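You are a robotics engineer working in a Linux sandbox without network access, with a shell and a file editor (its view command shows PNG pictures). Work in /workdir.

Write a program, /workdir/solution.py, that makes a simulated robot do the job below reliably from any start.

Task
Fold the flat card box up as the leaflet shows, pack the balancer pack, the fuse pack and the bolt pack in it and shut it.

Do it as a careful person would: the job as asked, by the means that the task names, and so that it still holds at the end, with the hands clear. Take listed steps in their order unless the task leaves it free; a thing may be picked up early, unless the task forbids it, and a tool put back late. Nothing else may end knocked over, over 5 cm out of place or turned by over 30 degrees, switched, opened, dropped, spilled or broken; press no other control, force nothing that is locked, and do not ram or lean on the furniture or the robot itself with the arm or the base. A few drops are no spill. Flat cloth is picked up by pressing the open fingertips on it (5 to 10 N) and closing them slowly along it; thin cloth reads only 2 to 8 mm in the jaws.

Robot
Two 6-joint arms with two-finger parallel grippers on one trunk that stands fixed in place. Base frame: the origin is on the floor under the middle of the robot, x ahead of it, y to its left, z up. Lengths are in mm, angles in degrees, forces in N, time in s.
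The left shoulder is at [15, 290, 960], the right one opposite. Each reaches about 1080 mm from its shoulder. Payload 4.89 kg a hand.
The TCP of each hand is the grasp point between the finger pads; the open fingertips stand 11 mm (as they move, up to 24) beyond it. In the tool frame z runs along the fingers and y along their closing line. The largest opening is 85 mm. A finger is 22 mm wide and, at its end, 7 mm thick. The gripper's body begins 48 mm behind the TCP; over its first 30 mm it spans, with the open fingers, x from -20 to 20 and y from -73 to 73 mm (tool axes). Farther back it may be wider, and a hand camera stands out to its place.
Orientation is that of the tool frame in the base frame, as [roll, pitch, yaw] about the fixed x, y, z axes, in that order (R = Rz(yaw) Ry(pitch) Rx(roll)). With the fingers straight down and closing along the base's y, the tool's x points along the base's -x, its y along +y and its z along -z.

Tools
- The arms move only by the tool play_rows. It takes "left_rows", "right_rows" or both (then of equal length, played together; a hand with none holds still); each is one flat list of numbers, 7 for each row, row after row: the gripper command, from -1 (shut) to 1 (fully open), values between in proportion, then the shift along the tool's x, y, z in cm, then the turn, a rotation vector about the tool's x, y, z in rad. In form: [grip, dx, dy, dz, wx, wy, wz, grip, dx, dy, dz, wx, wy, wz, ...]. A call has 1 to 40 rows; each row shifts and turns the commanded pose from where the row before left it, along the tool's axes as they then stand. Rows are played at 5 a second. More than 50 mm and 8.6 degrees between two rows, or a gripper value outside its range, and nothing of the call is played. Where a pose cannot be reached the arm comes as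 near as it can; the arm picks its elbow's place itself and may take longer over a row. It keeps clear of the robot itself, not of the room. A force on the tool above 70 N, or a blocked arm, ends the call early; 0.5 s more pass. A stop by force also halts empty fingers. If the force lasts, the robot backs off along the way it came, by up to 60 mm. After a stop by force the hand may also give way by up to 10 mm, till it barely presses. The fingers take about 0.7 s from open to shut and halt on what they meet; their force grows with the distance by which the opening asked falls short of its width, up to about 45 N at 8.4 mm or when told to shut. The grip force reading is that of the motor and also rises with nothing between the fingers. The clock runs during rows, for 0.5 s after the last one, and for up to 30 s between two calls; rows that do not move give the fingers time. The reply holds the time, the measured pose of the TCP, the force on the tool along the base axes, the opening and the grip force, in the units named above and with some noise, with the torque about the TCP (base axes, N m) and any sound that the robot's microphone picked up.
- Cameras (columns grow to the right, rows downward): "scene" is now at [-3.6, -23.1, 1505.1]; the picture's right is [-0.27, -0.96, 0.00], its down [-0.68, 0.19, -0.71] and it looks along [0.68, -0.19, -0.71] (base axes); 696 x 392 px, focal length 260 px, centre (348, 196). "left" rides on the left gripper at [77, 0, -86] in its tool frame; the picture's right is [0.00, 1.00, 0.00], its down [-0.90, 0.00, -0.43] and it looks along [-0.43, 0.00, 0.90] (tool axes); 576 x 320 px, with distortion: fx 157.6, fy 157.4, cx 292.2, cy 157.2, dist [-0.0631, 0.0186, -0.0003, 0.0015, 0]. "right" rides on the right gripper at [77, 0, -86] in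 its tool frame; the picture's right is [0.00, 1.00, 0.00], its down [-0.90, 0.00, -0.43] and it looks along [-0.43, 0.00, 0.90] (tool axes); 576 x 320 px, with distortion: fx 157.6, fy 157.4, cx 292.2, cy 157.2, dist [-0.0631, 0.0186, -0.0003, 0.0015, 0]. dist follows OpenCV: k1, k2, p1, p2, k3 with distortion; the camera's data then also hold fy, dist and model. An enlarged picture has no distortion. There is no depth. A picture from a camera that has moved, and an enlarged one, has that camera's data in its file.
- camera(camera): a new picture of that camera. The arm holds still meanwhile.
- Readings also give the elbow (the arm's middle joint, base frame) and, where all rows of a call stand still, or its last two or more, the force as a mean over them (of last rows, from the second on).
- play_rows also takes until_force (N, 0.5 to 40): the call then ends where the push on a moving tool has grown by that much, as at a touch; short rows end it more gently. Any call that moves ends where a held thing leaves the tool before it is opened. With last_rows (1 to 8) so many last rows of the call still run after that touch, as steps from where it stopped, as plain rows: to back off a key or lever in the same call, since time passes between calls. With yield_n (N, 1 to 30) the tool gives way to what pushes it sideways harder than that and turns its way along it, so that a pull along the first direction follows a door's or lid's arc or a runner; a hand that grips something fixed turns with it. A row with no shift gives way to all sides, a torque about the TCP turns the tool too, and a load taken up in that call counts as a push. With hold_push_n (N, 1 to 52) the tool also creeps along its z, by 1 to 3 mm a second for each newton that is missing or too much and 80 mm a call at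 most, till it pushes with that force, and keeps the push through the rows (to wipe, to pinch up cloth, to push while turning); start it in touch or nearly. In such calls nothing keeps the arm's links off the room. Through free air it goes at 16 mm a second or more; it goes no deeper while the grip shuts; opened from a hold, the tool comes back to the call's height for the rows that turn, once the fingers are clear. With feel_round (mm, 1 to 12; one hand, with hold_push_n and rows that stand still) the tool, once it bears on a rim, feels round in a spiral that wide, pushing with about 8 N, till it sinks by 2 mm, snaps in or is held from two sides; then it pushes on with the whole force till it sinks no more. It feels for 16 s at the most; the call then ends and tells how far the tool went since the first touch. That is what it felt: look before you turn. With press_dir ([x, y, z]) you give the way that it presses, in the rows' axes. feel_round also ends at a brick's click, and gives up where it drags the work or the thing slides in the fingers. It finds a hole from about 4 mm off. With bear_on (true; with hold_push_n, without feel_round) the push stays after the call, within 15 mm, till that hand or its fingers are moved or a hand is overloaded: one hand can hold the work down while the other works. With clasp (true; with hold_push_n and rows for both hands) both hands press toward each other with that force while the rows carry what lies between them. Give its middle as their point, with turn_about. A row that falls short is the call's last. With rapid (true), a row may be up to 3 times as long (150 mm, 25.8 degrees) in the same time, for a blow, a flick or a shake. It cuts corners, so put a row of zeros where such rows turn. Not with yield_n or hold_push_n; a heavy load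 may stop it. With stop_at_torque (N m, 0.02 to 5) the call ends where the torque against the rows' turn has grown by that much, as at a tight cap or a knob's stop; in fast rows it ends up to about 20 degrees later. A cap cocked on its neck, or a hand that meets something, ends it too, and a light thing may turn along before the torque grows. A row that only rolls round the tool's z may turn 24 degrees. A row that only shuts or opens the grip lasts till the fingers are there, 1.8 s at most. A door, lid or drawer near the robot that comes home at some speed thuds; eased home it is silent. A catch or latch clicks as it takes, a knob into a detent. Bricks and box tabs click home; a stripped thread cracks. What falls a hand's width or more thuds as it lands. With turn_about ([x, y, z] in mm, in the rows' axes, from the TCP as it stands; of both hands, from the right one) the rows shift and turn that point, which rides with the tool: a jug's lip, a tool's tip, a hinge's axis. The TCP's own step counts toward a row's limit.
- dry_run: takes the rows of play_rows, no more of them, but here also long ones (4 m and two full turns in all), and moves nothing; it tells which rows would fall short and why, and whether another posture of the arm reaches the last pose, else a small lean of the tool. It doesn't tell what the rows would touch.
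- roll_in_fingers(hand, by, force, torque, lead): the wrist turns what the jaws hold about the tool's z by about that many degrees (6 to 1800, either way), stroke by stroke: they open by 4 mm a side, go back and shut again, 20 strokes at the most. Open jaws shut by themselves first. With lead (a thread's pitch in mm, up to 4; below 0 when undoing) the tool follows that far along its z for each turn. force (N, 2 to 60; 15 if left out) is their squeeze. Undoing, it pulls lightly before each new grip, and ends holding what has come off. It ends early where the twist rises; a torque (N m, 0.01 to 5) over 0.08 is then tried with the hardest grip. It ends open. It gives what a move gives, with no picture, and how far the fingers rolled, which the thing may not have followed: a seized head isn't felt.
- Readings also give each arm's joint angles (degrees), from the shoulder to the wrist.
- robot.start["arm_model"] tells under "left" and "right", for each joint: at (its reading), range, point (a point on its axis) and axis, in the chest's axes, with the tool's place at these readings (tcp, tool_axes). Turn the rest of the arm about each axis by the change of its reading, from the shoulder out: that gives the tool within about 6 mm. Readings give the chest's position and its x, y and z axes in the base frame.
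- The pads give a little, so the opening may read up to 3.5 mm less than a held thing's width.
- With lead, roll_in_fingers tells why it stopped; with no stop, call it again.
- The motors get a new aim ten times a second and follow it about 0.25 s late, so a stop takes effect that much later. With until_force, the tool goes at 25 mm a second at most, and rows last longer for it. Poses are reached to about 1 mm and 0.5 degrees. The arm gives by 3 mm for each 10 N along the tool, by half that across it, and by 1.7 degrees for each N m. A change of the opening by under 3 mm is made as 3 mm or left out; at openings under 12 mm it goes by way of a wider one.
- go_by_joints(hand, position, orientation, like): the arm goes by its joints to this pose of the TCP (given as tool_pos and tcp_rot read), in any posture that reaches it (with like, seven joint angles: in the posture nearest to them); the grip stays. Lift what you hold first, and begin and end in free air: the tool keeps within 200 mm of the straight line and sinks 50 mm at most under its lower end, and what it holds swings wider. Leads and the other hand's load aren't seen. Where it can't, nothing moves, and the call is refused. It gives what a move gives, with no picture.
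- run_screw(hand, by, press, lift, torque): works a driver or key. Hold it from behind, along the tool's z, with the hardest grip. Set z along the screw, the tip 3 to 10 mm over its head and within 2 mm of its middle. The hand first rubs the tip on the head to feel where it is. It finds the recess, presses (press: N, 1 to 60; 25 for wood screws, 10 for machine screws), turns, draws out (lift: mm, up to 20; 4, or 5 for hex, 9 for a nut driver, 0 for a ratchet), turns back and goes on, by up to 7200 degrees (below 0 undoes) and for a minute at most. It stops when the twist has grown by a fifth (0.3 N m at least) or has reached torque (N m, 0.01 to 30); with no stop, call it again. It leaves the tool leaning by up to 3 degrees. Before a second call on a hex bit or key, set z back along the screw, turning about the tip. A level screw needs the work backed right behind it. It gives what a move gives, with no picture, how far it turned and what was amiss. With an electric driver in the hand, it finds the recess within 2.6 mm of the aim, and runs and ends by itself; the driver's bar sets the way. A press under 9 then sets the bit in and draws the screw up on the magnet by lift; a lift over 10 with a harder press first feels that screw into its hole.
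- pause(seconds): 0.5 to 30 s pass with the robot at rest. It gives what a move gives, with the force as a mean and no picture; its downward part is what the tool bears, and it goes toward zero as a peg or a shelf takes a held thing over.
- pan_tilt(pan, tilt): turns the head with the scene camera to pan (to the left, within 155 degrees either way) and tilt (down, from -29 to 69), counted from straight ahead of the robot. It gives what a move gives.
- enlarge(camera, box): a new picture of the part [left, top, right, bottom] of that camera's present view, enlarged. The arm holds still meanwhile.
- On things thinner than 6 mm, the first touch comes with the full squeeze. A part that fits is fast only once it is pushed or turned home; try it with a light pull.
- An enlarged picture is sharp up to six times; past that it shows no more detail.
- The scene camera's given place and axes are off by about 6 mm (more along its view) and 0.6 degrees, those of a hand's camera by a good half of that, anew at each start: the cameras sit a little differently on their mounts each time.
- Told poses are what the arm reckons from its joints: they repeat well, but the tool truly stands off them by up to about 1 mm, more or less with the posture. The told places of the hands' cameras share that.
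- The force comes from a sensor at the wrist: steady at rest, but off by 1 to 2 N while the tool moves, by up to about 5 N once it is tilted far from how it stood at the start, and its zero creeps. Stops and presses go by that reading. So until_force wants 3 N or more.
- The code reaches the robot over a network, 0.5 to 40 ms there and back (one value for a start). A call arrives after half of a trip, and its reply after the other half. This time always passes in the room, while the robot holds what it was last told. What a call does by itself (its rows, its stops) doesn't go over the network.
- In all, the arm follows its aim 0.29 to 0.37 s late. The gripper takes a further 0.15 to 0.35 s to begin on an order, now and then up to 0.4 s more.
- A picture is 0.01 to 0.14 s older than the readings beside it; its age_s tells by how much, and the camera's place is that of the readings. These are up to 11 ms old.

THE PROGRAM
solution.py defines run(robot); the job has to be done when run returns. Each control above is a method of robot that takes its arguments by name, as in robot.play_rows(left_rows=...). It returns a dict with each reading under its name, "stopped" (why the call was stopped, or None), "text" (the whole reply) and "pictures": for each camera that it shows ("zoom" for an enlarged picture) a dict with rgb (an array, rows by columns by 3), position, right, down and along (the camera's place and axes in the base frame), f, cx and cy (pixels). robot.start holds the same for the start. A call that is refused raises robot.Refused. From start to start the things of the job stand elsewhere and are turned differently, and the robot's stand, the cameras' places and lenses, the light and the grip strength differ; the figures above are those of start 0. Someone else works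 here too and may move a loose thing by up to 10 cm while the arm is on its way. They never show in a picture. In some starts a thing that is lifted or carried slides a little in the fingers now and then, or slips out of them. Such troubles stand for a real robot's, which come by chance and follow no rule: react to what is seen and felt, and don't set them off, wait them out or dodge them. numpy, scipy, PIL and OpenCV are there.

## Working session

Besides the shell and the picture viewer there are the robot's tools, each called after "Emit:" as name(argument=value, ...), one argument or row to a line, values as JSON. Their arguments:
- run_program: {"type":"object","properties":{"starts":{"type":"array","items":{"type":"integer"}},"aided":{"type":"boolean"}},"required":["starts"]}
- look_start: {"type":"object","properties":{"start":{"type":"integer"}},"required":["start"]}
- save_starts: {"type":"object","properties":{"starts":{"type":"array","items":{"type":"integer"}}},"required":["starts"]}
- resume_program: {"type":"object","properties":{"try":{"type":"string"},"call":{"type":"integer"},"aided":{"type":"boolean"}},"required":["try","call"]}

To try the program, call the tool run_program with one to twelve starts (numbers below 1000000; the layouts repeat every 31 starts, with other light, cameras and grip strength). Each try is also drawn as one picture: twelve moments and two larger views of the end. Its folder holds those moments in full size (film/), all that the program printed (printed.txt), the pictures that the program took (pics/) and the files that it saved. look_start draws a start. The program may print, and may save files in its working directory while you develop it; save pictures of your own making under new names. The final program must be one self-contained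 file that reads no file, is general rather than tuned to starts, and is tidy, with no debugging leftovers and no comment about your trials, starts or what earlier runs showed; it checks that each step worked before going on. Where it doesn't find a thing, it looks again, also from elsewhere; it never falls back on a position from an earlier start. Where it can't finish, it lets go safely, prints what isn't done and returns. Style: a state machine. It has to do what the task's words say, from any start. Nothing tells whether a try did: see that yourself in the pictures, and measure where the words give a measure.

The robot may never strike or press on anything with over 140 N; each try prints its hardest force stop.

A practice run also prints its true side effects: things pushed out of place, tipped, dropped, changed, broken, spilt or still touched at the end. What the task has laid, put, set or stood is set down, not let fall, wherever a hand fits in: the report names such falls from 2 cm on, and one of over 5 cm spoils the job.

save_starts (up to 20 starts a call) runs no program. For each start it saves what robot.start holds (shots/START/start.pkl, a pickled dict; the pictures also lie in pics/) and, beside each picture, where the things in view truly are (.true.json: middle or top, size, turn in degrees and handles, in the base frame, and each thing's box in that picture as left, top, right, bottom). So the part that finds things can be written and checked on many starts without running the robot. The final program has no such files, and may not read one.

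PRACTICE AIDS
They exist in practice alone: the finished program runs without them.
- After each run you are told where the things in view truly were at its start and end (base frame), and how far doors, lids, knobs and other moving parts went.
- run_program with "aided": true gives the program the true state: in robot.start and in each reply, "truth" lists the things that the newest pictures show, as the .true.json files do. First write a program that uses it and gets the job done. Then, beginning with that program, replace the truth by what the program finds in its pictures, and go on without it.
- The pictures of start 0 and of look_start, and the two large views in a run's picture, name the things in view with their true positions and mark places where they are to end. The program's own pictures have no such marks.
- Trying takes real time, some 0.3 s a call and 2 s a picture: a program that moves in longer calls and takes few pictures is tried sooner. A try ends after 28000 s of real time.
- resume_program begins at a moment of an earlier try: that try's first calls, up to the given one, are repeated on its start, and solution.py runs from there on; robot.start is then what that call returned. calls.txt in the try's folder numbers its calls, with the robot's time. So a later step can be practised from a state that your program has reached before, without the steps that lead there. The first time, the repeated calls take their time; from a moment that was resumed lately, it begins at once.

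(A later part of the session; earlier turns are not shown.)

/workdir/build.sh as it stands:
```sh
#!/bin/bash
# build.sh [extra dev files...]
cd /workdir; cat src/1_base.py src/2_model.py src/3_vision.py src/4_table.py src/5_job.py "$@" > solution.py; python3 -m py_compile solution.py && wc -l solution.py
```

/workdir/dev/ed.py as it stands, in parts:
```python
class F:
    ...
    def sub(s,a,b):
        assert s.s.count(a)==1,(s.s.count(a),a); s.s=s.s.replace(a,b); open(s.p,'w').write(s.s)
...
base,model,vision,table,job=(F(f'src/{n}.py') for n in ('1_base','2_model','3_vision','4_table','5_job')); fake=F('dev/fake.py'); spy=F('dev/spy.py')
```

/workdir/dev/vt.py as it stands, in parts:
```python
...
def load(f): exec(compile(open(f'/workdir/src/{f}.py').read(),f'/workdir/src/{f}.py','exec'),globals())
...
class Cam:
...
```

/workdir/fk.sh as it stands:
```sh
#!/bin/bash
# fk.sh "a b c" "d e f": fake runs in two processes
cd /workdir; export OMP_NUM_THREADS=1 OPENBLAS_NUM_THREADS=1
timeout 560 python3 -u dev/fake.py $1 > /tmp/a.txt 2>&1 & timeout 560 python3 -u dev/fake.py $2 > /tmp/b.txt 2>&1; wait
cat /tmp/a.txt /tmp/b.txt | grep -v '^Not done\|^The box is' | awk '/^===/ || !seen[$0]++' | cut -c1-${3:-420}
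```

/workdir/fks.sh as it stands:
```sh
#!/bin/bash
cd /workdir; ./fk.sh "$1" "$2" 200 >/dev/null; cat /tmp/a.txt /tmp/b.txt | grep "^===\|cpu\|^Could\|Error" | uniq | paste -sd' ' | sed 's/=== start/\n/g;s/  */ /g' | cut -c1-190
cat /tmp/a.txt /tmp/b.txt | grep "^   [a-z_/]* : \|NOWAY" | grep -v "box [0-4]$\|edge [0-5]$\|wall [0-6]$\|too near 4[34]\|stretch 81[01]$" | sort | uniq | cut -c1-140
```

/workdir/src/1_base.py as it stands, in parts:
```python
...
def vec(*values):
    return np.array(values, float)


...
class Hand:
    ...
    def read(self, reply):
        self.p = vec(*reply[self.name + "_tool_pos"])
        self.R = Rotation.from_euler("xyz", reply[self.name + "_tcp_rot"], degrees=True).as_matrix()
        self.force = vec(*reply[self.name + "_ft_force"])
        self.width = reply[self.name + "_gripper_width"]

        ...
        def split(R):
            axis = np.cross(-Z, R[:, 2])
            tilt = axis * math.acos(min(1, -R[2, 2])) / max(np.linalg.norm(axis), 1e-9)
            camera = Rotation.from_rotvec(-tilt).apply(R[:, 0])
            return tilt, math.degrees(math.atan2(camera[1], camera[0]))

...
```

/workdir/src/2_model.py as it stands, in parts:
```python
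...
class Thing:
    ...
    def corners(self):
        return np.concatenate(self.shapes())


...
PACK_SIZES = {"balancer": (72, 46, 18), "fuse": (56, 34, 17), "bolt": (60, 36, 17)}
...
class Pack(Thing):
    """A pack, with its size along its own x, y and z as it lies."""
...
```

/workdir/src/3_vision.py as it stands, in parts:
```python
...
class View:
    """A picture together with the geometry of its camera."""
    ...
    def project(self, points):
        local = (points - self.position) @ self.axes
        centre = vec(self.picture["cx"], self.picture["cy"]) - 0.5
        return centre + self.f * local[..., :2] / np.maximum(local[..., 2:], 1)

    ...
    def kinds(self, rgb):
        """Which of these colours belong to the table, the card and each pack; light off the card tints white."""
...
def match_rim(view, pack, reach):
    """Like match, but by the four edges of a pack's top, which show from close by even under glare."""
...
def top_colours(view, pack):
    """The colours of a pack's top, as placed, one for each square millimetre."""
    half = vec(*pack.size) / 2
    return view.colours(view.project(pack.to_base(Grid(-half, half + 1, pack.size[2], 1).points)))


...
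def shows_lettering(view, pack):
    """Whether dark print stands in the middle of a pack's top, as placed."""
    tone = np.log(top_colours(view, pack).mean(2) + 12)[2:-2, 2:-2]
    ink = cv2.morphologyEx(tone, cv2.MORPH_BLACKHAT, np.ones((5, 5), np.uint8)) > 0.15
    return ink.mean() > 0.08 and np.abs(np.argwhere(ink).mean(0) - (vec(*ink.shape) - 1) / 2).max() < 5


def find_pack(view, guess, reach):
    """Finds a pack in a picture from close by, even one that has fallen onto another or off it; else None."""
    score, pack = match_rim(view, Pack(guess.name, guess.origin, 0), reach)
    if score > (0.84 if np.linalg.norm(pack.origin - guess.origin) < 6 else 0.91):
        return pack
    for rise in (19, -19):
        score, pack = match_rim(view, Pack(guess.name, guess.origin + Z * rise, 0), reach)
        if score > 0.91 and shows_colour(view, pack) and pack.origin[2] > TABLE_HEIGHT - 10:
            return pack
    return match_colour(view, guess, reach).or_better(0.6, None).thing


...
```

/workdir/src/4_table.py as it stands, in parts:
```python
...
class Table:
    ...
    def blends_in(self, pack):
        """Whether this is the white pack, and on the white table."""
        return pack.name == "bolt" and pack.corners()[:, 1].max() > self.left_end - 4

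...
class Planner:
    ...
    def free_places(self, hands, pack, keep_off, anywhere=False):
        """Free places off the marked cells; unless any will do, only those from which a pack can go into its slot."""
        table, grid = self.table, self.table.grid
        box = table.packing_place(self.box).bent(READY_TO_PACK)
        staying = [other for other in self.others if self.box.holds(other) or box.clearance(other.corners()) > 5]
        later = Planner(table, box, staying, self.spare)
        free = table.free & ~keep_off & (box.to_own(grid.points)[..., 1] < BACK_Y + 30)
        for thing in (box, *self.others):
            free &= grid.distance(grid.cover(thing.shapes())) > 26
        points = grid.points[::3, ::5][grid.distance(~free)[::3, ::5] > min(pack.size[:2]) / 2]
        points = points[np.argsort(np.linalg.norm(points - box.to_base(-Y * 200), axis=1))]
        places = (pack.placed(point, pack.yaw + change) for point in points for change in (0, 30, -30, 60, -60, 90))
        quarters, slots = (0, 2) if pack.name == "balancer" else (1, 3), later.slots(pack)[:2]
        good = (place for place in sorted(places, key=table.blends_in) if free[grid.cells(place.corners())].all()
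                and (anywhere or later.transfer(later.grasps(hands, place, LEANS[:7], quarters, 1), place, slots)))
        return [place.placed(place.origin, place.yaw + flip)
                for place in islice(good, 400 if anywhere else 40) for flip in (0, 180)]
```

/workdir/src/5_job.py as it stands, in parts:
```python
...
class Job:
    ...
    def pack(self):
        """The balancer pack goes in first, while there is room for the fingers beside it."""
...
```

```bash
cd /workdir && grep -n "PACK_SIZES =\|PACK_COLOURS =" -A2 src/*.py; sed -n '/^class Pack/,/^class Box/p' src/2_model.py | head -40; sed -n '/^class Camera/,/^class Grid/p' src/3_vision.py; ls runs | tail -32; ls runs/071_start310000 runs/071_start310000/pics | head -30; cat dev/vt.py | head -30
```

```text
src/2_model.py:135:PACK_SIZES = {"balancer": (72, 46, 18), "fuse": (56, 34, 17), "bolt": (60, 36, 17)}
src/2_model.py:136:PACK_COLOURS = {"balancer": ["blue"], "fuse": ["yellow"], "bolt": ["white", "cream", "buff"]}
src/2_model.py-137-
src/2_model.py-138-
class Pack(Thing):
    """A pack, with its size along its own x, y and z as it lies."""

    def __init__(self, name, origin, yaw, size=None):
        super().__init__(origin, yaw)
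        self.name, self.size = name, size or PACK_SIZES[name]

    def placed(self, origin, yaw):
        return Pack(self.name, origin, yaw, self.size)

    def shapes(self):
        cube = np.array([(x, y, z) for x in (-0.5, 0, 0.5) for y in (-0.5, 0, 0.5) for z in (0, 1)])
        return [self.to_base(cube * self.size)]

    def touches(self, other):
        return any((np.abs(a.to_own(b.corners())) < vec(*a.size) / 2 + 3)[:, :2].all(1).any()
                   for a, b in ((self, other), (other, self)))
class Camera:
    """A camera, with how far it sits off its told place (shift and turn, in its own axes)."""

    def __init__(self, robot, name, hand=None):
        self.robot, self.name, self.hand = robot, name, hand
        self.error = np.zeros(6)
        self.spread = vec(3, 3, 4, 0.4, 0.4, 0.4) * (1 if hand else 2)
        self.table_warmth = -0.18
        self.remember(robot.start["pictures"][name])

    def remember(self, picture):
        self.whole = picture
        self.held_at = self.hand and (self.hand.p, self.hand.R)

    def overview(self):
        self.remember(self.robot.camera(camera=self.name)["pictures"][self.name])
        return View(self, self.whole)

    def look_at(self, points, margin):
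        """An enlarged picture of these points and a margin round them."""
        points = np.concatenate([points + vec(x, y, 0) * margin for x in (-1, 1) for y in (-1, 1)])
        if self.hand:
            p, R = self.held_at
            points = p + (points - self.hand.p) @ self.hand.R @ R.T
        whole = View(self, self.whole)
        pixels, size = whole.project(points), vec(*whole.rgb.shape[1::-1])
        low = np.clip(pixels.min(0), 0, size - 40)
        box = [float(value) for value in (*low, *np.clip(pixels.max(0), low + 40, size))]
        return View(self, self.robot.enlarge(camera=self.name, box=box)["pictures"]["zoom"])


class View:
    """A picture together with the geometry of its camera."""

    def __init__(self, camera, picture):
        self.camera, self.picture = camera, picture
        self.rgb = cv2.GaussianBlur(np.asarray(picture["rgb"], np.float32), (0, 0), 0.7)
        self.f = picture["f"]
        self.correct()

    def learn_table_colour(self, points):
        """Takes the table's colour from those of these points on it that show."""
        rgb = self.colours(self.project(points)[None])[0]
        warmth = np.log((rgb[:, 0] + 4) / (rgb[:, 2] + 4))[rgb.max(1) > 70]
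        if (warmth < 0.1).sum() > 30:
            self.camera.table_warmth = np.median(warmth[warmth < 0.1])

    def correct(self):
        told = np.c_[self.picture["right"], self.picture["down"], self.picture["along"]]
        self.position = self.picture["position"] + told @ self.camera.error[:3]
        self.axes = told @ Rotation.from_rotvec(np.radians(self.camera.error[3:])).as_matrix()

    def project(self, points):
        local = (points - self.position) @ self.axes
        centre = vec(self.picture["cx"], self.picture["cy"]) - 0.5
        return centre + self.f * local[..., :2] / np.maximum(local[..., 2:], 1)

    def colours(self, pixels):
        """The colours at a two-dimensional array of pixels; black outside the picture."""
        return cv2.remap(self.rgb, np.clip(pixels, -9, 9999).astype(np.float32), None, cv2.INTER_LINEAR)

    def black_out(self, points):
        cv2.fillConvexPoly(self.rgb, cv2.convexHull(self.project(points).astype(np.int32)), (0, 0, 0))

    def kinds(self, rgb):
        """Which of these colours belong to the table, the card and each pack; light off the card tints white."""
        red, green, blue = np.moveaxis(np.log(rgb + 4), -1, 0)
        warm, yellow = red - blue - self.camera.table_warmth, green - (red + blue) / 2
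        dim, lit, glare = rgb.max(-1) > 26, rgb.max(-1) > 62, rgb.min(-1) > 238
        return {"sure": lit & ~glare,
                "table": lit & (warm > -0.25) & (warm < 0.11),
                "card": dim & (warm > 0.55) & (red - green < 0.55) & (yellow < 0.33),
                "blue": dim & (warm < -0.45),
                "yellow": dim & (yellow > 0.34),
                "white": lit & (warm > 0.11) & (warm < 0.52) | glare,
                "cream": lit & (warm > 0.11) & (warm < 0.68) | glare,
                "buff": lit & (warm > 0.11) & (warm < 0.85) | glare}


class Grid:
068_start63
068_start65
068_start66
068_start69
068_start71
068_start74
068_start76
068_start81
069_start20
069_start21
069_start22
069_start23
069_start24
070_start25
070_start26
070_start27
070_start28
070_start29
070_start30
071_start310000
071_start412302
071_start558005
071_start620006
071_start713008
071_start806010
071_start899013
071_start930016
071_start961018
071_start992027
073_start713008
074_start713008
075_start713008
runs/071_start310000:
calls.txt
film
film.png
pics
printed.txt
solution.py

runs/071_start310000/pics:
000_left.json
000_left.png
000_right.json
000_right.png
000_scene.json
000_scene.png
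003_scene.json
003_scene.png
004_zoom.json
004_zoom.png
005_zoom.json
005_zoom.png
006_zoom.json
006_zoom.png
007_zoom.json
007_zoom.png
013_zoom.json
013_zoom.png
017_zoom.json
017_zoom.png
021_zoom.json
import pickle,time,sys,glob,json
sys.path.append("/workdir")
from PIL import Image
def load(f): exec(compile(open(f'/workdir/src/{f}.py').read(),f'/workdir/src/{f}.py','exec'),globals())
for f in ('1_base','2_model','3_vision'): load(f)
np.set_printoptions(precision=2,suppress=True,linewidth=200)
class Cam:
    def __init__(s,name): s.name=name; s.error=np.zeros(6); s.spread=vec(3,3,4,.4,.4,.4)*(2 if name=='scene' else 1); s.table_warmth=-.18
def draw(view,box,k=2):
    im=cv2.resize(np.asarray(view.picture['rgb']),None,fx=k,fy=k,interpolation=cv2.INTER_CUBIC).copy(); e=Edges(view,box,5); m,s=e.misses(1.5)
    for p,mm,ss in zip(view.project(e.points),m,s): cv2.circle(im,tuple(int(v*16) for v in (p+.5)*k-.5),20,(0,255,0) if abs(mm)<1.2 and ss>.2 else (255,0,0),-1,cv2.LINE_AA,4)
    return im
def camof(p,hands):
    for n,(q,R,w) in hands.items():
        if np.linalg.norm(p['position']-q)<200: return n
    return 'scene'
def tile(ims,cols,path='/workdir/v/m.png'):
    H=max(i.shape[0] for i in ims); W=max(i.shape[1] for i in ims); o=np.zeros((H*((len(ims)+cols-1)//cols),W*cols,3),np.uint8)
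    for k,i in enumerate(ims): o[k//cols*H:k//cols*H+i.shape[0],k%cols*W:k%cols*W+i.shape[1]]=i
    Image.fromarray(o).save(path)
```

```bash
cd /workdir && cat dev/spy.py; cat dev/mc.py
```

```text
# ======== development wrapper (not part of the final program)
import pickle, inspect, traceback, time as _time
np.set_printoptions(precision=1, suppress=True, linewidth=200)
RESUME = None
TRUE_NAME = {n: 'flat card box ' + n.replace('near', 'right').replace('far', 'left').replace('wing', 'lid wing').replace('flap', 'lid flap') for n in NAMES}
SHORT = {n: ''.join(w[0] for w in n.split()) if ' ' in n else n for n in NAMES}
SHORT['far wing'] = 'fW'; SHORT['near wing'] = 'nW'
class Spy:
    def __init__(s, robot):
        s.r = robot; s.start = robot.start; s.Refused = robot.Refused; s.n = 0; s.t = 0; s.T = {}; s.f = open('log.txt', 'w'); s.g = open('moves.txt', 'w'); s.data = []
        if RESUME:
            s.start = dict(robot.start); s.start['pictures'] = {c: robot.camera(camera=c)['pictures'][c] for c in ('scene', 'left', 'right')}; s.n = RESUME['call'] + 3
    def say(s, *a): print(f'{s.n}', *a, file=s.f, flush=True)
    def where(s):
        f = inspect.currentframe(); out = []
        while f:
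            if (f.f_code.co_name in vars(Job) or f.f_code.co_name in ('feel', 'travel', 'bear', 'lift')) and f.f_code.co_name != 'run': out.append(f.f_code.co_name)
            f = f.f_back
        return '/'.join(out[2::-1])
    def __getattr__(s, name):
        def call(**k):
            r = getattr(s.r, name)(**k); s.n += 1; s.t = r.get('time_s') or s.t
            if r.get('pictures'): s.T = {t['name']: t for t in r.get('truth') or []}; s.pic = list(r['pictures'].values())[0]
            if name == 'play_rows':
                print(s.n, s.where(), *[f"{h[0].upper()}{'*' if k.get(h + '_rows') else ''} {np.round(r[h + '_tool_pos']).astype(int)} w{r[h + '_gripper_width']:.1f} F{np.round(r[h + '_ft_force']).astype(int)}" for h in ('left', 'right')],
                      r.get('heard') or '', (r['stopped'] or '')[:110], file=s.g, flush=True)
                if r.get('heard'): s.say('   heard', r['heard'], s.where())
                if r['stopped'] and 'until_force' not in k: s.say('   STOP', r['stopped'][:150], s.where())
            return r
        return call
def spy_on(job, S):
    def wrap_method(name, report, before=None):
        f = getattr(job, name)
        def g(*a, **k):
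            if before: before(*a, **k)
            try: r = f(*a, **k)
            except Trouble as e:
                S.say('  ', name, 'FAILED', e); report(None, *a, **k); raise
            report(r, *a, **k); return r
        setattr(job, name, g)
    def pose_error():
        b = job.box; t = S.T.get('flat card box')
        return f'{b.origin[:2]} {b.yaw:.1f}' + (f" err {b.origin[:2] - t['centre'][:2]} {wrap(b.yaw - t['yaw']):.1f}" + (f" TILT {t['tilt']}" if t['tilt'] else '') if t else '')
    before = {}
    def looked(r, expected=None, check=(), **k):
        names = list(dict.fromkeys([*(expected or {}), *check])); b = job.box
        true = {n: S.T[TRUE_NAME[n]]['now'] for n in NAMES if TRUE_NAME[n] in S.T}
        names += [n for n in true if n not in names and abs(true[n] - b.angles[n]) > 6]
        S.say('  look', pose_error(), f's{Edges(View(job.scene, S.pic), b, 5).support():.2f}', *[f"{SHORT[n]} {b.angles[n]:.0f}" + (f"({true[n]:.0f})" if n in true else '') for n in names])
        S.data.append(dict(kind='look', call=S.n, pic=S.pic, error=job.scene.error.copy(), warmth=job.scene.table_warmth, before=before['box'], after=dump(b), expected=expected, check=check, true=true, T=S.T))
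    dump = lambda b: (b.origin.copy(), b.yaw, dict(b.angles))
    wrap_method('look', looked, lambda *a, **k: before.update(box=dump(job.box)))
    def show(p):
        t = p and S.T.get(p.name + ' pack')
        return p and f'{p.name} {p.origin} {p.yaw:.0f} {p.size if p.size != PACK_SIZES[p.name] else ""}' + (f" err {p.origin + Z * p.size[2] / 2 - t['centre']} {wrap(p.yaw - t['yaw'], 180):.0f}" if t else '')
    def spotted(r, hand, pack, reach):
        S.say('  spot', hand.name, show(r) or ('NONE, guess ' + show(pack)), *scores); scores.clear()
        S.data.append(dict(kind='spot', call=S.n, pic=S.pic, error=job.eyes[hand].error.copy(), warmth=job.eyes[hand].table_warmth, guess=(pack.name, pack.origin, pack.yaw, pack.size), reach=reach, T=S.T, hand=(hand.p, hand.R, hand.width)))
    wrap_method('spot', spotted)
    scores = []
    for fn in ('match_colour', 'match_rim'):
        def g(*a, f=globals().setdefault('_' + fn, globals()[fn]), fn=fn, **k):
            r = f(*a, **k); scores.append(f'{fn[6]}{r.score:.2f}' + (f'HELD{(r.thing.origin - a[1].origin)[:2]}' if len(a) > 3 else ''))
            if fn == 'match_rim' and (a[0].camera is job.scene or len(a) > 3): S.data.append(dict(kind='held' if len(a) > 3 else 'zoom', call=S.n, pic=S.pic, error=a[0].camera.error.copy(), warmth=a[0].camera.table_warmth, guess=(a[1].name, a[1].origin, a[1].yaw, a[1].size), T=S.T))
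            return r
        globals()[fn] = g
    def on_table(r, view, name):
        S.say('  table', show(r) or name + ' NONE', *scores)
        if name == 'bolt': S.data.append(dict(kind='table', call=S.n, pic=view.picture, error=job.scene.error.copy(), warmth=job.scene.table_warmth, box=dump(job.box), corners=job.table_corners))
    wrap_method('find_on_table', on_table, lambda *a: scores.clear())
    wrap_method('all_seen_packed', lambda r: S.say('  inside', r, [show(p) for p in job.packs.values()]))
    wrap_method('carry', lambda *a: 0, lambda p, g, q: S.say('  carry', show(p), g.hand.name, g[1:], '->', q.origin, round(q.yaw)))
    wrap_method('draw_out', lambda r, p: r and S.say('  draw_out', show(p), '->', show(job.packs[p.name])))
    wrap_method('slide', lambda *a, **k: 0, lambda g, *a, **k: S.say('  slide ->', g.origin[:2], round(g.yaw, 1)))
    def snapshot(state):
        return dict(kind='state', state=state, call=S.n, box=dump(job.box), packs={k: (p.origin, p.yaw, p.size) for k, p in job.packs.items()},
                    cams={c.name: (c.error.copy(), c.table_warmth) for c in (job.scene, *job.eyes.values())},
                    table=job.table and {**vars(job.table), 'grid': vars(job.table.grid)}, corners=getattr(job, 'table_corners', None),
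                    hands={h.name: (h.bearing, h.aim.grip) for h in job.arms.hands})
    for i, (state, f, _) in enumerate(list(job.states)):
        def g(state=state, f=f):
            S.say(f'== {state}  t={S.t:.0f}'); S.data.append(snapshot(state))
            try: f()
            except Exception as e:
                S.say('  TROUBLE', e, '@', S.where()); raise
            if 'camera' in state or 'find' in state:
                S.say('  box', pose_error(), f'z {job.box.origin[2]:.1f} E {job.table.front - 200 * job.table.slope:.1f} slope {np.degrees(job.table.slope):.1f} L {job.table.left_end:.0f}')
        job.states[i] = job.states[i]._replace(work=g)
def restore(job, d):
    job.box = Box(*d['box']); job.packs = {k: Pack(k, *v) for k, v in d['packs'].items()}; job.table_corners = d['corners']
    for c in (job.scene, *job.eyes.values()): c.error, c.table_warmth = d['cams'][c.name]
    job.table = Table.__new__(Table); vars(job.table).update(d['table']); job.table.grid = Grid.__new__(Grid); vars(job.table.grid).update(d['table']['grid'])
    for h in job.arms.hands: h.bearing = d['hands'][h.name][0]; h.aim = h.gripping(d['hands'][h.name][1])
    job.states = job.states[[s.task for s in job.states].index(d['state']):][:d.get('count', 99)]
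def run(robot):
    S = Spy(robot); job = Job(S); spy_on(job, S); t0 = _time.process_time()
    if RESUME: restore(job, RESUME)
    try: job.run()
    except Exception: S.say(traceback.format_exc(-3)); print('CRASH')
    S.say(f'== end t={S.t:.0f} cpu={_time.process_time() - t0:.0f}')
    pickle.dump(S.data, open('data.pkl', 'wb'))
# mc.py N RUN...: plays the planner through with ideal carries; the pack of one random carry is displaced on the approach
exec(open('/workdir/dev/vt.py').read()); load('4_table'); load('5_job'); exec(open('/workdir/dev/spy.py').read())
cv2.setNumThreads(1); import copy,os
class R: start=pickle.load(open('/workdir/shots/0/start.pkl','rb'))
rng=np.random.default_rng(int(time.time())+os.getpid())
for run in sys.argv[2:]:
    D=pickle.load(open(f'/workdir/runs/{run}/data.pkl','rb')); d=[x for x in D if x['kind']=='state' and x['state'].startswith('lay the')][0]
    out=[]; drags=0; base=None; most=0; t0=time.time()
    for n in range(int(sys.argv[1])+1):
        job=Job(R); restore(job,copy.deepcopy(d)); T=job.table; T.front+=rng.uniform(-3,4)*(n>0); T.left_end+=rng.uniform(-4,4)*(n>0); g=T.grid; log=[]; when=(n-1)%min(len(base),4) if n else -1; info=['']
        def displace(p):
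            shapes=job.box.shapes() if job.box.angles['back wall']<20 else [job.box.shapes()[0],job.box.shapes()[4]]
            gap=g.distance(g.cover(shapes+[o.shapes()[0] for o in job.packs.values() if o is not p])|(T.heights>0))
            for _ in range(200):
                q=p.placed(p.origin+turn(Z,rng.uniform(0,360))@X*rng.uniform(60,100),p.yaw+rng.uniform(-12,12)); c=q.corners()
                if gap[g.cells(c)].min()<12 or c[:,1].max()>T.left_end+(200 if p.origin[1]>T.left_end-30 else 0) or (c[:,0]-T.front-T.slope*c[:,1]).min()<5: continue
                job.packs[p.name]=q; info[0]=f"{p.name[:2]}@{when} {q.origin[:2].round()} d{min(np.linalg.norm((q.origin-h.shoulder)[:2]) for h in job.arms.hands):.0f} g{gap[g.cells(c)].min():.0f}"; return
        def carry(pack,grasp,place):
            log.append(f'{pack.name[:2]}:{grasp.hand.name[0]}{grasp.lean}'+(f'>{place.origin[0]:.0f},{place.origin[1]:.0f}' if os.environ.get('WHY') else ''))
            if len(log)-1==when: displace(pack); return False
            job.packs[pack.name]=place; return True
        def drag(pack):
            global drags; hands=job.arms.hands
            s=not any(job.planner(pack,3).grasps(hands,pack,LEANS[:9])) and job.planner(pack).stroke(hands,pack)
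            if s:
                log.append(pack.name[:2]+':drag')
                if len(log)-1==when: displace(pack); return True
                drags+=1; job.packs[pack.name]=pack.placed(pack.origin+s.shift,pack.yaw)
            return bool(s)
        def slide(goal,spots): job.box=job.box.placed(goal.origin,goal.yaw)
        job.carry=carry; job.draw_out=drag; job.slide=slide; job.stand_clear=job.look=job.look_over_table=lambda *a,**k:0; job.all_seen_packed=lambda:True
        try:
            job.lay_out(); job.lay_out(); job.box=job.box.bent({**READY_TO_PACK,'back wall':0,'lid':0,'flap':0,'near wing':0,'far wing':0}); job.slide_tray()
            job.box=T.packing_place(job.box).bent(READY_TO_PACK); early=len(log); job.pack()
        except Trouble as e:
            if os.environ.get('WHY'):
                H=job.arms.hands; print(*log,round(T.front))
                for p in job.packs.values():
                    pl=job.planner(p,3); print(p.name,p.origin.round(),round(p.yaw),job.box.to_own(p.origin).round())
                    if not job.is_packed(p):
                        allslots=Planner(T,job.box,[job.packs['balancer']],3)
                        print('   pick',*[f'{x.hand.name[0]}{x[1]},{x[2]}' for x in pl.grasps(H,p,quarters=(1,3))]); print('   slot',*[f'{job.box.to_own(q.origin)[0]:.0f}:{h.name[0]}{l}' for q in allslots.slots(p) for h in H for l in LEANS if allslots.fits(q,Grasp(h,1,l,9),6,-2)])
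            out.append(f"{info[0]} {str(e)[-22:]}")
        most=max(most,len(log))
        if not n: base=log; head=' '.join(log[:early]+['|']+log[early:])
    print(run[4:],f'E{T.front:.0f}',head,f'| most {most} drags {drags} {time.time()-t0:.0f}s','; '.join(out),flush=True)
```

```bash
cd /workdir && cat > dev/cf.py <<'EOF'
# rim score of each template on each other pack, and colour shares, in real hand pictures
exec(open('/workdir/dev/vt.py').read())
cv2.setNumThreads(1)
rows=[]
for f in sorted(glob.glob('/workdir/runs/06[018]_start*/data.pkl'))[int(sys.argv[1])::2]:
    for d in pickle.load(open(f,'rb')):
        if d['kind']!='spot': continue
        c=Cam('left'); c.error=d['error']; c.table_warmth=d['warmth']; v=View(c,d['pic']); H,W=v.rgb.shape[:2]
        for name in PACK_SIZES:
            t=d['T'].get(name+' pack')
            if not t or t.get('tilt'): continue
            p=Pack(name,vec(*t['centre'])-Z*PACK_SIZES[name][2]/2,t['yaw']); uv=v.project(p.corners())
            if (uv<3).any() or (uv>(W-3,H-3)).any(): continue
            own,q=match_rim(v,Pack(name,p.origin,0),6)
            other={'fuse':'bolt','bolt':'fuse','balancer':'bolt'}[name]
            cross,q2=match_rim(v,Pack(other,p.origin,0),6)
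            k=v.kinds(top_colours(v,q))
            rows.append((f.split('/')[3],d['call'],name,own,cross,k['blue'].mean(),k['yellow'].mean(),k['buff'].mean(),shows_lettering(v,q)))
pickle.dump(rows,open(f'/tmp/cf{sys.argv[1]}.pkl','wb'))
EOF
export OMP_NUM_THREADS=1; (timeout 400 python3 dev/cf.py 0 & timeout 400 python3 dev/cf.py 1; wait) 2>&1 | tail -5
python3 - <<'EOF'
import pickle,numpy as np
np.set_printoptions(precision=2,suppress=True)
R=pickle.load(open('/tmp/cf0.pkl','rb'))+pickle.load(open('/tmp/cf1.pkl','rb'))
for n in('balancer','fuse','bolt'):
    A=np.array([r[3:] for r in R if r[2]==n and r[3]>.84],float); print(n,len(A))
    for i,k in enumerate('own cross blue yellow buff letter'.split()): print('  ',k,np.percentile(A[:,i],(0,2,10,50,90,98,100)))
EOF
```

```text
balancer 62
   own [0.87 0.9  0.97 1.   1.   1.   1.  ]
   cross [0.47 0.47 0.48 0.57 0.64 0.7  0.7 ]
   blue [0.36 0.44 0.51 0.77 0.83 0.84 0.86]
   yellow [0.   0.   0.   0.   0.   0.06 0.08]
   buff [0.01 0.02 0.05 0.07 0.12 0.15 0.2 ]
   letter [1. 1. 1. 1. 1. 1. 1.]
fuse 80
   own [0.87 0.91 0.98 1.   1.   1.   1.  ]
   cross [0.54 0.55 0.58 0.67 0.94 0.98 1.  ]
   blue [0. 0. 0. 0. 0. 0. 0.]
   yellow [0.04 0.1  0.26 0.91 0.95 0.97 0.98]
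   buff [0.   0.   0.01 0.03 0.24 0.47 0.51]
   letter [0. 0. 0. 1. 1. 1. 1.]
bolt 70
   own [0.85 0.9  0.92 0.97 1.   1.   1.  ]
   cross [0.38 0.4  0.45 0.56 0.63 0.74 0.82]
   blue [0. 0. 0. 0. 0. 0. 0.]
   yellow [0. 0. 0. 0. 0. 0. 0.]
   buff [0.6  0.67 0.76 0.93 0.98 1.   1.  ]
   letter [0. 1. 1. 1. 1. 1. 1.]
```

```bash
cd /workdir && cat dev/ed.py && python3 - <<'EOF'
exec(open('dev/ed.py').read())
vision.sub('''def find_pack(view, guess, reach):''','''def is_mistaken(view, pack):
    """The fuse pack has nearly the outline of the bolt pack, but some of its yellow shows even under glare."""
    return pack.name == "bolt" and view.kinds(top_colours(view, pack))["yellow"].mean() > 0.03


def find_pack(view, guess, reach):''')
vision.sub('''< 6 else 0.91):
''','''< 6 else 0.91) and not is_mistaken(view, pack):
''')
table.sub('''pack.corners()[:, 1].max() > self.left_end - 4''','''pack.origin[1] > self.left_end - 18''')
table.sub('''        points = grid.points[::3, ::5]''','''        if pack.name == "bolt" and not anywhere:              # it hardly shows on the white table
            free &= grid.points[..., 1] < table.left_end - 4
        points = grid.points[::3, ::5]''')
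EOF
git diff --stat 2>/dev/null; grep -n "is_mistaken\|left_end - 18\|hardly shows" src/*.py
```

```text
class F:
    def __init__(s,p): s.p='/workdir/'+p; s.s=open(s.p).read()
    def sub(s,a,b):
        assert s.s.count(a)==1,(s.s.count(a),a); s.s=s.s.replace(a,b); open(s.p,'w').write(s.s)
    def between(s,a,b,new):
        i=s.s.index(a); j=s.s.index(b,i) if b else len(s.s); s.s=s.s[:i]+new+s.s[j:]; open(s.p,'w').write(s.s)
base,model,vision,table,job=(F(f'src/{n}.py') for n in ('1_base','2_model','3_vision','4_table','5_job')); fake=F('dev/fake.py'); spy=F('dev/spy.py')
src/3_vision.py:191:def is_mistaken(view, pack):
src/3_vision.py:199:    if score > (0.84 if np.linalg.norm(pack.origin - guess.origin) < 6 else 0.91) and not is_mistaken(view, pack):
src/4_table.py:45:        return pack.name == "bolt" and pack.origin[1] > self.left_end - 18
src/4_table.py:186:        if pack.name == "bolt" and not anywhere:              # it hardly shows on the white table
```

```bash
cd /workdir && time OMP_NUM_THREADS=1 ./fks.sh "8 9 12 13 14 15 19 0 1 2" "3 4 5 6 7 10 11 16 17 18"
```

```text
 8 (710, 0) 749 s, cpu 29 s; ba:r0 fu:r0 bo:r15 bo:r15 ba:r0 fu:l0 bo:r8 
 9 (610, 100) 693 s, cpu 22 s; ba:l34 fu:r25 ba:l0 fu:l0 bo:r0 
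 12 (610, 50) 701 s, cpu 25 s; ba:r15 bo:r8 ba:l8 fu:l0 fu:l0 bo:r0 
 13 (660, 0) 708 s, cpu 25 s; fu:r0 bo:r0 ba:r15 ba:l8 fu:l0 bo:r0 
 14 (560, 50) 691 s, cpu 21 s; fu:r15 ba:l0 ba:l0 fu:l0 bo:l0 
 15 (610, 0) 688 s, cpu 21 s; bo:r0 ba:r34 ba:r0 fu:r0 bo:l0 
 19 (660, 100) 699 s, cpu 20 s; fu:l0 bo:r25 ba:l8 fu:l0 bo:r0 
 0 (560, 100) 642 s, cpu 18 s; ba:l8 fu:r8 bo:l0 
 1 (660, 50) 696 s, cpu 22 s; fu:r0 ba:r25 ba:r0 fu:l0 bo:r0 
 2 (560, 100) 676 s, cpu 23 s; ba:l0 fu:l0 bo:r0 bo:l0 
 3 (660, 0) 707 s, cpu 22 s; fu:r0 bo:r0 ba:r34 ba:r0 fu:l8 bo:r0 
 4 (610, 100) 684 s, cpu 21 s; fu:l0 ba:r25 ba:l0 fu:l0 bo:r0 
 5 (660, 100) 688 s, cpu 23 s; ba:r8 fu:l0 ba:r0 fu:l0 bo:l15 
 6 (660, 50) 708 s, cpu 23 s; ba:l0 bo:l0 fu:r15 ba:r0 fu:l8 bo:r0 
 7 (560, 100) 642 s, cpu 20 s; ba:l0 fu:l0 bo:l0 
 10 (660, 100) 689 s, cpu 25 s; ba:l25 bo:r15 ba:l0 fu:l0 bo:l15 
 11 (660, 50) 712 s, cpu 22 s; fu:l0 bo:l0 ba:r25 ba:r0 fu:l0 bo:r0 
 16 (610, 100) 672 s, cpu 21 s; ba:r25 ba:l0 fu:l0 bo:r0 
 17 (610, 50) 671 s, cpu 21 s; bo:r34 ba:l0 fu:r0 bo:l0 
 18 (610, 100) 674 s, cpu 21 s; ba:r25 ba:l0 fu:l0 bo:r0
   lay_out/slide : left stretch 812
   pack/stow/carry/pick_up : left shirt 2
real	3m52.607s
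user	7m31.108s
sys	0m1.973s
```

```bash
cd /workdir && export OMP_NUM_THREADS=1; (timeout 540 python3 dev/mc.py 16 074_start713008 > /tmp/m1.txt 2>&1 & timeout 540 python3 dev/mc.py 6 $(cd runs; ls -d 068_start*) > /tmp/m2.txt 2>&1; wait); cut -c1-330 /tmp/m1.txt /tmp/m2.txt; ./build.sh; awk 'length>125' solution.py | wc -l; python3 -m pyflakes solution.py 2>&1 | head
```

```text
start713008 E718 ba:r0 fu:r8 bo:r25 bo:r-25 | ba:l8 fu:l0 bo:r8 | most 9 drags 2 88s 
start63 E669 fu:r0 bo:l0 ba:r25 | ba:l15 fu:l0 bo:r0 | most 8 drags 1 18s 
start65 E668 fu:r0 bo:r8 ba:r34 | ba:r0 fu:l0 bo:r8 | most 7 drags 1 16s 
start66 E621 fu:l0 ba:r25 | ba:l0 fu:l0 bo:r0 | most 7 drags 1 13s 
start69 E572 | ba:l0 fu:l0 bo:l0 | most 5 drags 0 2s 
start71 E616 ba:l34 fu:r25 | ba:l0 fu:l0 bo:r0 | most 7 drags 2 15s 
start74 E623 ba:r15 bo:r8 | ba:r0 fu:l0 bo:r0 | most 6 drags 0 13s 
start76 E567 fu:r15 | ba:r0 fu:l15 bo:l0 | most 5 drags 0 9s 
start81 E669 fu:l0 bo:r25 | ba:l8 fu:l0 bo:r0 | most 7 drags 1 8s 
1822 solution.py
0
python3.13: No module named pyflakes
```

```bash
cd /workdir && cp solution.py final_v2.py
```

```text
(no output)
```

Emit:
run_program(
  starts=[713008,124008,279008,155012],
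)

```text
start 713008: the program ran to its end; ended at 864 s after 398 calls; force stops 0; side effects: none; picture: runs/076_start713008/film.png
truly, at the start (base frame, mm): flat card box middle [874.0, -387.0, 741.0], turned 156.0 degrees; balancer pack middle [903.0, -93.0, 749.0], turned 82.0 degrees; flat card box inside top [873.0, -388.0, 743.0], turned 156.0 degrees; fuse pack middle [802.0, -168.0, 748.0], turned -167.0 degrees; bolt pack middle [797.0, -70.0, 748.0], turned 141.0 degrees; flat card box right back ear middle [724.0, -429.0, 741.0], turned to 0.0 degrees (shut 90.0, open 0.0); flat card box right lid wing middle [693.0, -526.0, 741.0], turned to 0.0 degrees (shut 90.0, open 0.0); flat card box right side middle [765.0, -338.0, 741.0], turned to -0.0 degrees (shut 90.0, open 0.0); flat card box back wall middle [832.0, -480.0, 741.0], turned to -0.0 degrees (shut 90.0, open 0.0); flat card box lid middle [792.0, -568.0, 741.0], turned to -0.0 degrees (shut 90.0, open 0.0); flat card box right front ear middle [806.0, -247.0, 741.0], turned to -0.0 degrees (shut 90.0, open 0.0); flat card box lid flap middle [755.0, -651.0, 741.0], turned to 0.0 degrees (shut 90.0, open 0.0); flat card box front wall middle [915.0, -294.0, 741.0], turned to -0.0 degrees (shut 90.0, open 0.0); folded red t-shirt middle [940.0, 153.0, 771.0], turned -89.0 degrees
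truly, at the end (base frame, mm): flat card box middle [793.0, -106.0, 741.0], turned 180.0 degrees; balancer pack middle [793.0, -110.0, 752.0], turned -91.0 degrees; fuse pack middle [742.0, -107.0, 751.0], turned 90.0 degrees
truly, parts that move: flat card box right back ear turns from 90 (shut) to 0 (open) degrees: 0 at the start, -40.4 to 163.3 on the way, 93.3 at the end; flat card box right lid wing turns from 90 (shut) to 0 (open) degrees: 0 at the start, 0 to 158.6 on the way, 92.5 at the end; flat card box right side turns from 90 (shut) to 0 (open) degrees: -0 at the start, -0 to 150.3 on the way, 89.4 at the end; flat card box back wall turns from 90 (shut) to 0 (open) degrees: -0 at the start, -0.3 to 90.6 on the way, 88.1 at the end; flat card box lid turns from 90 (shut) to 0 (open) degrees: -0 at the start, -0.1 to 92 on the way, 92 at the end; flat card box right front ear turns from 90 (shut) to 0 (open) degrees: -0 at the start, -42.4 to 143.6 on the way, 89.6 at the end; flat card box lid flap turns from 90 (shut) to 0 (open) degrees: 0 at the start, 0 to 109.8 on the way, 87.9 at the end; flat card box front wall turns from 90 (shut) to 0 (open) degrees: -0 at the start, -0.5 to 90.7 on the way, 89.5 at the end
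The box is folded, packed and shut.

start 124008: the program ran to its end; ended at 887 s after 399 calls; force stops 0; side effects: none; picture: runs/076_start124008/film.png
truly, at the start (base frame, mm): flat card box middle [874.0, -387.0, 741.0], turned 156.0 degrees; balancer pack middle [903.0, -93.0, 749.0], turned 82.0 degrees; flat card box inside top [873.0, -388.0, 743.0], turned 156.0 degrees; fuse pack middle [802.0, -168.0, 748.0], turned -167.0 degrees; bolt pack middle [797.0, -70.0, 748.0], turned 141.0 degrees; flat card box right lid wing middle [693.0, -526.0, 741.0], turned to 0.0 degrees (shut 90.0, open 0.0); flat card box right back ear middle [724.0, -429.0, 741.0], turned to 0.0 degrees (shut 90.0, open 0.0); folded red t-shirt middle [940.0, 153.0, 771.0], turned -89.0 degrees; flat card box right side middle [765.0, -338.0, 741.0], turned to -0.0 degrees (shut 90.0, open 0.0); flat card box lid middle [792.0, -568.0, 741.0], turned to -0.0 degrees (shut 90.0, open 0.0); folded red t-shirt middle [944.0, 146.0, 750.0], turned -91.0 degrees; flat card box lid flap middle [755.0, -651.0, 741.0], turned to 0.0 degrees (shut 90.0, open 0.0); flat card box back wall middle [832.0, -480.0, 741.0], turned to -0.0 degrees (shut 90.0, open 0.0)
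truly, at the end (base frame, mm): flat card box middle [794.0, -108.0, 741.0], turned -180.0 degrees; balancer pack middle [794.0, -110.0, 752.0], turned -89.0 degrees; fuse pack middle [847.0, -109.0, 751.0], turned -90.0 degrees; bolt pack middle [742.0, -112.0, 751.0], turned 91.0 degrees
truly, parts that move: flat card box right lid wing turns from 90 (shut) to 0 (open) degrees: 0 at the start, 0 to 159.7 on the way, 92.9 at the end; flat card box right back ear turns from 90 (shut) to 0 (open) degrees: 0 at the start, -40.3 to 165.9 on the way, 93.3 at the end; flat card box right side turns from 90 (shut) to 0 (open) degrees: -0 at the start, -0 to 150.6 on the way, 89.4 at the end; flat card box lid turns from 90 (shut) to 0 (open) degrees: -0 at the start, -1.5 to 92 on the way, 92 at the end; flat card box lid flap turns from 90 (shut) to 0 (open) degrees: 0 at the start, 0 to 111.1 on the way, 87.8 at the end; flat card box back wall turns from 90 (shut) to 0 (open) degrees: -0 at the start, -0.4 to 90.6 on the way, 88.1 at the end; flat card box left lid wing turns from 90 (shut) to 0 (open) degrees: 0 at the start, 0 to 156.6 on the way, 91.6 at the end; flat card box left back ear turns from 90 (shut) to 0 (open) degrees: 0 at the start, -47.5 to 162.7 on the way, 93.2 at the end
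The box is folded, packed and shut.

start 279008: the program ran to its end; ended at 876 s after 402 calls; force stops 1, the hardest at 70 N; side effects: none; picture: runs/076_start279008/film.png
truly, at the start (base frame, mm): flat card box middle [874.0, -387.0, 741.0], turned 156.0 degrees; balancer pack middle [903.0, -93.0, 749.0], turned 82.0 degrees; flat card box inside top [873.0, -388.0, 743.0], turned 156.0 degrees; fuse pack middle [802.0, -168.0, 748.0], turned -167.0 degrees; bolt pack middle [797.0, -70.0, 748.0], turned 141.0 degrees; flat card box right lid wing middle [693.0, -526.0, 741.0], turned to 0.0 degrees (shut 90.0, open 0.0); flat card box right back ear middle [724.0, -429.0, 741.0], turned to 0.0 degrees (shut 90.0, open 0.0); flat card box lid middle [792.0, -568.0, 741.0], turned to -0.0 degrees (shut 90.0, open 0.0); flat card box right side middle [765.0, -338.0, 741.0], turned to -0.0 degrees (shut 90.0, open 0.0); flat card box lid flap middle [755.0, -651.0, 741.0], turned to 0.0 degrees (shut 90.0, open 0.0); flat card box back wall middle [832.0, -480.0, 741.0], turned to -0.0 degrees (shut 90.0, open 0.0); flat card box right front ear middle [806.0, -247.0, 741.0], turned to -0.0 degrees (shut 90.0, open 0.0); flat card box left lid wing middle [889.0, -615.0, 741.0], turned to 0.0 degrees (shut 90.0, open 0.0)
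truly, at the end (base frame, mm): flat card box middle [794.0, -111.0, 741.0], turned 179.0 degrees; balancer pack middle [795.0, -114.0, 752.0], turned -92.0 degrees; fuse pack middle [739.0, -112.0, 751.0], turned 88.0 degrees; bolt pack middle [849.0, -114.0, 751.0], turned 89.0 degrees
truly, parts that move: flat card box right lid wing turns from 90 (shut) to 0 (open) degrees: 0 at the start, 0 to 158.8 on the way, 92.2 at the end; flat card box right back ear turns from 90 (shut) to 0 (open) degrees: 0 at the start, -41.6 to 170.8 on the way, 93.7 at the end; flat card box lid turns from 90 (shut) to 0 (open) degrees: -0 at the start, -0.2 to 92.5 on the way, 92.5 at the end; flat card box right side turns from 90 (shut) to 0 (open) degrees: -0 at the start, -0 to 150.9 on the way, 89.6 at the end; flat card box lid flap turns from 90 (shut) to 0 (open) degrees: 0 at the start, 0 to 109.9 on the way, 87.4 at the end; flat card box back wall turns from 90 (shut) to 0 (open) degrees: -0 at the start, -0.3 to 90.6 on the way, 88.2 at the end; flat card box right front ear turns from 90 (shut) to 0 (open) degrees: -0 at the start, -44.6 to 150.2 on the way, 89.6 at the end; flat card box left lid wing turns from 90 (shut) to 0 (open) degrees: 0 at the start, 0 to 159 on the way, 92.9 at the end
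Could not fold the back ears in: stopped in row 17 (left hand): the force on the tool passed its limit at 70 N (the readings are from after the stop); the commanded pose is now the measured one
The box is folded, packed and shut.

start 155012: the program ran to its end; ended at 777 s after 357 calls; force stops 0; side effects: none; picture: runs/076_start155012/film.png
truly, at the start (base frame, mm): flat card box middle [760.0, -228.0, 741.0], turned -178.0 degrees; balancer pack middle [940.0, -14.0, 749.0], turned 29.0 degrees; flat card box inside top [760.0, -230.0, 743.0], turned -178.0 degrees; fuse pack middle [835.0, 14.0, 748.0], turned -106.0 degrees; bolt pack middle [958.0, -131.0, 748.0], turned 30.0 degrees; folded red t-shirt middle [840.0, 203.0, 771.0], turned -89.0 degrees; flat card box right back ear middle [645.0, -332.0, 741.0], turned to 0.0 degrees (shut 90.0, open 0.0); flat card box right side middle [641.0, -232.0, 741.0], turned to -0.0 degrees (shut 90.0, open 0.0); folded red t-shirt middle [844.0, 196.0, 750.0], turned -91.0 degrees; flat card box right lid wing middle [659.0, -433.0, 741.0], turned to 0.0 degrees (shut 90.0, open 0.0); flat card box right front ear middle [638.0, -132.0, 741.0], turned to -0.0 degrees (shut 90.0, open 0.0); flat card box back wall middle [764.0, -330.0, 741.0], turned to -0.0 degrees (shut 90.0, open 0.0); flat card box lid middle [767.0, -426.0, 741.0], turned to -0.0 degrees (shut 90.0, open 0.0); flat card box inner wall middle [754.0, -65.0, 741.0], turned to -0.0 degrees (shut 90.0, open 0.0); flat card box front wall middle [756.0, -126.0, 741.0], turned to -0.0 degrees (shut 90.0, open 0.0); flat card box wall top middle [755.0, -95.0, 741.0], turned to -0.0 degrees (shut 90.0, open 0.0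)
truly, at the end (base frame, mm): flat card box middle [714.0, -210.0, 741.0], turned -179.0 degrees; flat card box inside top [714.0, -212.0, 743.0], turned -179.0 degrees; fuse pack middle [662.0, -213.0, 751.0], turned 91.0 degrees; bolt pack middle [766.0, -212.0, 751.0], turned 91.0 degrees; flat card box right back ear middle [652.0, -280.0, 769.0], turned to 93.0 degrees (shut 90.0, open 0.0); folded red t-shirt middle [840.0, 203.0, 771.0], turned -89.0 degrees
truly, parts that move: flat card box right back ear turns from 90 (shut) to 0 (open) degrees: 0 at the start, -40 to 164.5 on the way, 93 at the end; flat card box right side turns from 90 (shut) to 0 (open) degrees: -0 at the start, -0 to 150.7 on the way, 89.4 at the end; flat card box right lid wing turns from 90 (shut) to 0 (open) degrees: 0 at the start, 0 to 167.5 on the way, 97.7 at the end; flat card box right front ear turns from 90 (shut) to 0 (open) degrees: -0 at the start, -44.1 to 146.5 on the way, 89.6 at the end; flat card box back wall turns from 90 (shut) to 0 (open) degrees: -0 at the start, -0.1 to 90.6 on the way, 88.1 at the end; flat card box lid turns from 90 (shut) to 0 (open) degrees: -0 at the start, -0.5 to 91.9 on the way, 91.9 at the end; flat card box inner wall turns from 90 (shut) to 0 (open) degrees: -0 at the start, -0 to 129.2 on the way, 96.6 at the end; flat card box front wall turns from 90 (shut) to 0 (open) degrees: -0 at the start, -0.3 to 90.6 on the way, 89.5 at the end
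The box is folded, packed and shut.
```

```bash
cd /workdir && cat > dev/endpics.py <<'EOF'
# endpics.py RUNDIR...: last hand-camera zoom and last zoom of each try -> v/m.png
import sys,glob,json,numpy as np
from PIL import Image,ImageDraw
tiles=[]
for d in sys.argv[1:]:
    Z=sorted(glob.glob(f'{d}/pics/*_zoom.json')); hand=[z for z in Z if json.load(open(z))['position'][2]<1300]
    for z in (hand[-1],Z[-1]):
        im=Image.open(z[:-5]+'.png').convert('RGB'); im.thumbnail((380,220)); t=Image.new('RGB',(380,220)); t.paste(im); ImageDraw.Draw(t).text((3,3),d.split('start')[-1]+' '+z.split('/')[-1][:3],fill=(255,255,0)); tiles.append(t)
o=Image.new('RGB',(1520,220*((len(tiles)+3)//4)))
for k,t in enumerate(tiles): o.paste(t,(k%4*380,k//4*220))
o.save('/workdir/v/m.png')
EOF
python3 dev/endpics.py runs/076_start* ; head -c 600 runs/076_start279008/calls.txt; grep -n -i "stop\|limit" runs/076_start279008/calls.txt | cut -c1-200 | head; sed -n 418,507p src/5_job.py
```

```text
1 2.7 s play_rows
2 3.7 s pan_tilt
3 3.7 s camera
4 3.9 s enlarge
5 3.9 s enlarge
6 4.3 s enlarge
7 4.4 s enlarge
8 8.3 s play_rows
9 11.4 s play_rows
10 14.5 s play_rows
11 16.1 s play_rows
12 16.1 s enlarge
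13 21.2 s play_rows
14 22.8 s play_rows
15 22.8 s enlarge
16 27.9 s play_rows
17 29.5 s play_rows
18 29.5 s enlarge
19 29.9 s enlarge
20 30.0 s enlarge
21 30.2 s enlarge
22 30.3 s enlarge
23 30.4 s enlarge
24 36.1 s play_rows
25 37.7 s play_rows
26 37.7 s enlarge
27 38.9 s play_rows
28 40.3 s play_rows
29 42.3 s play_rows
30 46.5 s play_rows
31 47.8 s play_rows
32 50.4 s play_rows
33 52.2    def fold_up(self, name, along, overbend):
        """Folds a side or a wing with the right hand. The near ones stand out over the table's edge."""
        hand, angle, near = self.right, self.box.angles[name], name.startswith("near")
        lever, lean = Lever(self.box, name, along, leaning(30)), self.lean_at_edge(150) * near
        if not near and angle < 18:
            self.pry(hand, Lever(self.box, name, along - 20, leaning(30)), 58)
            angle, height = 24, 0
        else:
            height = 115
        first = lever.under(angle - 6, lean)
        self.arms.travel({hand: first._replace(p=first.p + self.box.axes @ lever.out * 16)}, self.above(height))
        self.crease(hand, lambda a: lever.under(a, lean), angle - 6, overbend, 65)
        away = self.box.axes @ lever.out * 20
        self.arms.move({hand: [hand.shifted(away), hand.shifted(away + Z * 65)]})

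    def fold_ear(self, hand, name, overbend):
        """Sweeps an upright fingertip round the end of a side, taking the ear with it."""
        outward, onward = PANELS[PANELS[name].parent].out, PANELS[name].out
        hinge = outward * (SIDE_X + 15 * sin_cos(self.box.angles[PANELS[name].parent])[1]) + onward * EAR_Y + Z * 16
        R = self.upright(hand, hinge + outward * 62 + onward * 42 + Z * 70)
        tip = finger_points(0) - Z * tip_reach(0)
        tip = tip[tip[:, 2] > -7.5] @ R.T

        def pose_at(angle, gap=0):
            s, c = sin_cos(angle)
            normal = outward * c + onward * s
            point = hinge + (onward * c - outward * s) * 42 + normal * (HALF_CARD + gap - (tip @ normal).min())
            return self.box.pose(point, R, Z * tip_reach(0))

        angle = self.box.angles[name] - 5 if self.box.angles[name] > 20 else -25
        self.arms.travel({hand: pose_at(angle, 22 + 40 * abs(R[0, 2]))}, self.above(110))
        self.crease(hand, pose_at, angle, overbend, overbend - 25)
        last = pose_at(overbend - 60)
        self.arms.move({hand: [last._replace(p=last.p + Z * 65)]}, step=10)

    def fold_until(self, names, least, hand, aside, fold):
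        """Folds each panel, and again with more overbend while it springs back too far."""
        for extra in (0, 6, 12):
            short = [name for name in names if self.box.angles[name] < least]
            for name in short:
                fold(name, extra)
            self.step_aside(hand, aside)
            ears = [name for name in NAMES if PANELS[name].parent in short]
            self.look({**dict.fromkeys(short, least + 5), **dict.fromkeys(ears, -20)}, names)
            if all(self.box.angles[name] >= least - extra / 3 for name in names):
                return
        raise Trouble(f"the {' and the '.join(names)} did not stay folded")

    def step_aside(self, hand, y):
        self.arms.travel({hand: Pose(self.box.to_base((40, y, 140)), self.box.axes @ leaning(-15 * hand.side), 0)},
                         self.above(115))

    def fold_sides(self):
        self.hold(self.left, *FLOOR_HOLD, 40)
        self.fold_until(["near side", "far side"], 84, self.right, 190,
                        lambda name, extra: self.fold_up(name, 35, 167 + extra / 2))

    def fold_back_ears(self):
        self.hold(self.left, *FLOOR_HOLD, 40)
        self.fold_until(["far back ear", "near back ear"], 90, self.right, 240,
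                        lambda name, extra: self.fold_ear(self.right, name, 166 + extra))

    def fold_far_front_ear(self):
        self.hold(self.left, vec(45, -160, 3), leaning(-30, 10), 40)
        self.fold_front_ear(self.right, "far")

    def fold_near_front_ear(self):
        self.hand_over()
        self.fold_front_ear(self.left, "near")

    def fold_front_ear(self, hand, where):
        """Folding the ear tips its side out, so the side is stood up again."""
        side = f"{where} side"

        def fold(name, extra):
            self.fold_ear(hand, name, 143 + extra)
            R = self.upright(hand, PANELS[side].out * 125 + vec(0, -45, 90))
            start, end, off = (self.box.bent({side: angle}).touching(side, 46, -45, R) for angle in (66, 96, 76))
            self.arms.travel({hand: start}, self.above(110))
            self.arms.move({hand: [end, end, end, off, off._replace(p=off.p + Z * 24)]}, step=6)

        self.fold_until([f"{where} front ear"], 77, hand, -240 * hand.side, fold)

    def hand_over(self, spot=BACK_HOLD, force=35):
        """The right hand takes over holding the box."""
        if self.right.bearing is None:
            self.release(self.left)
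            self.step_aside(self.left, -240)
        self.hold(self.right, *spot, force)
```

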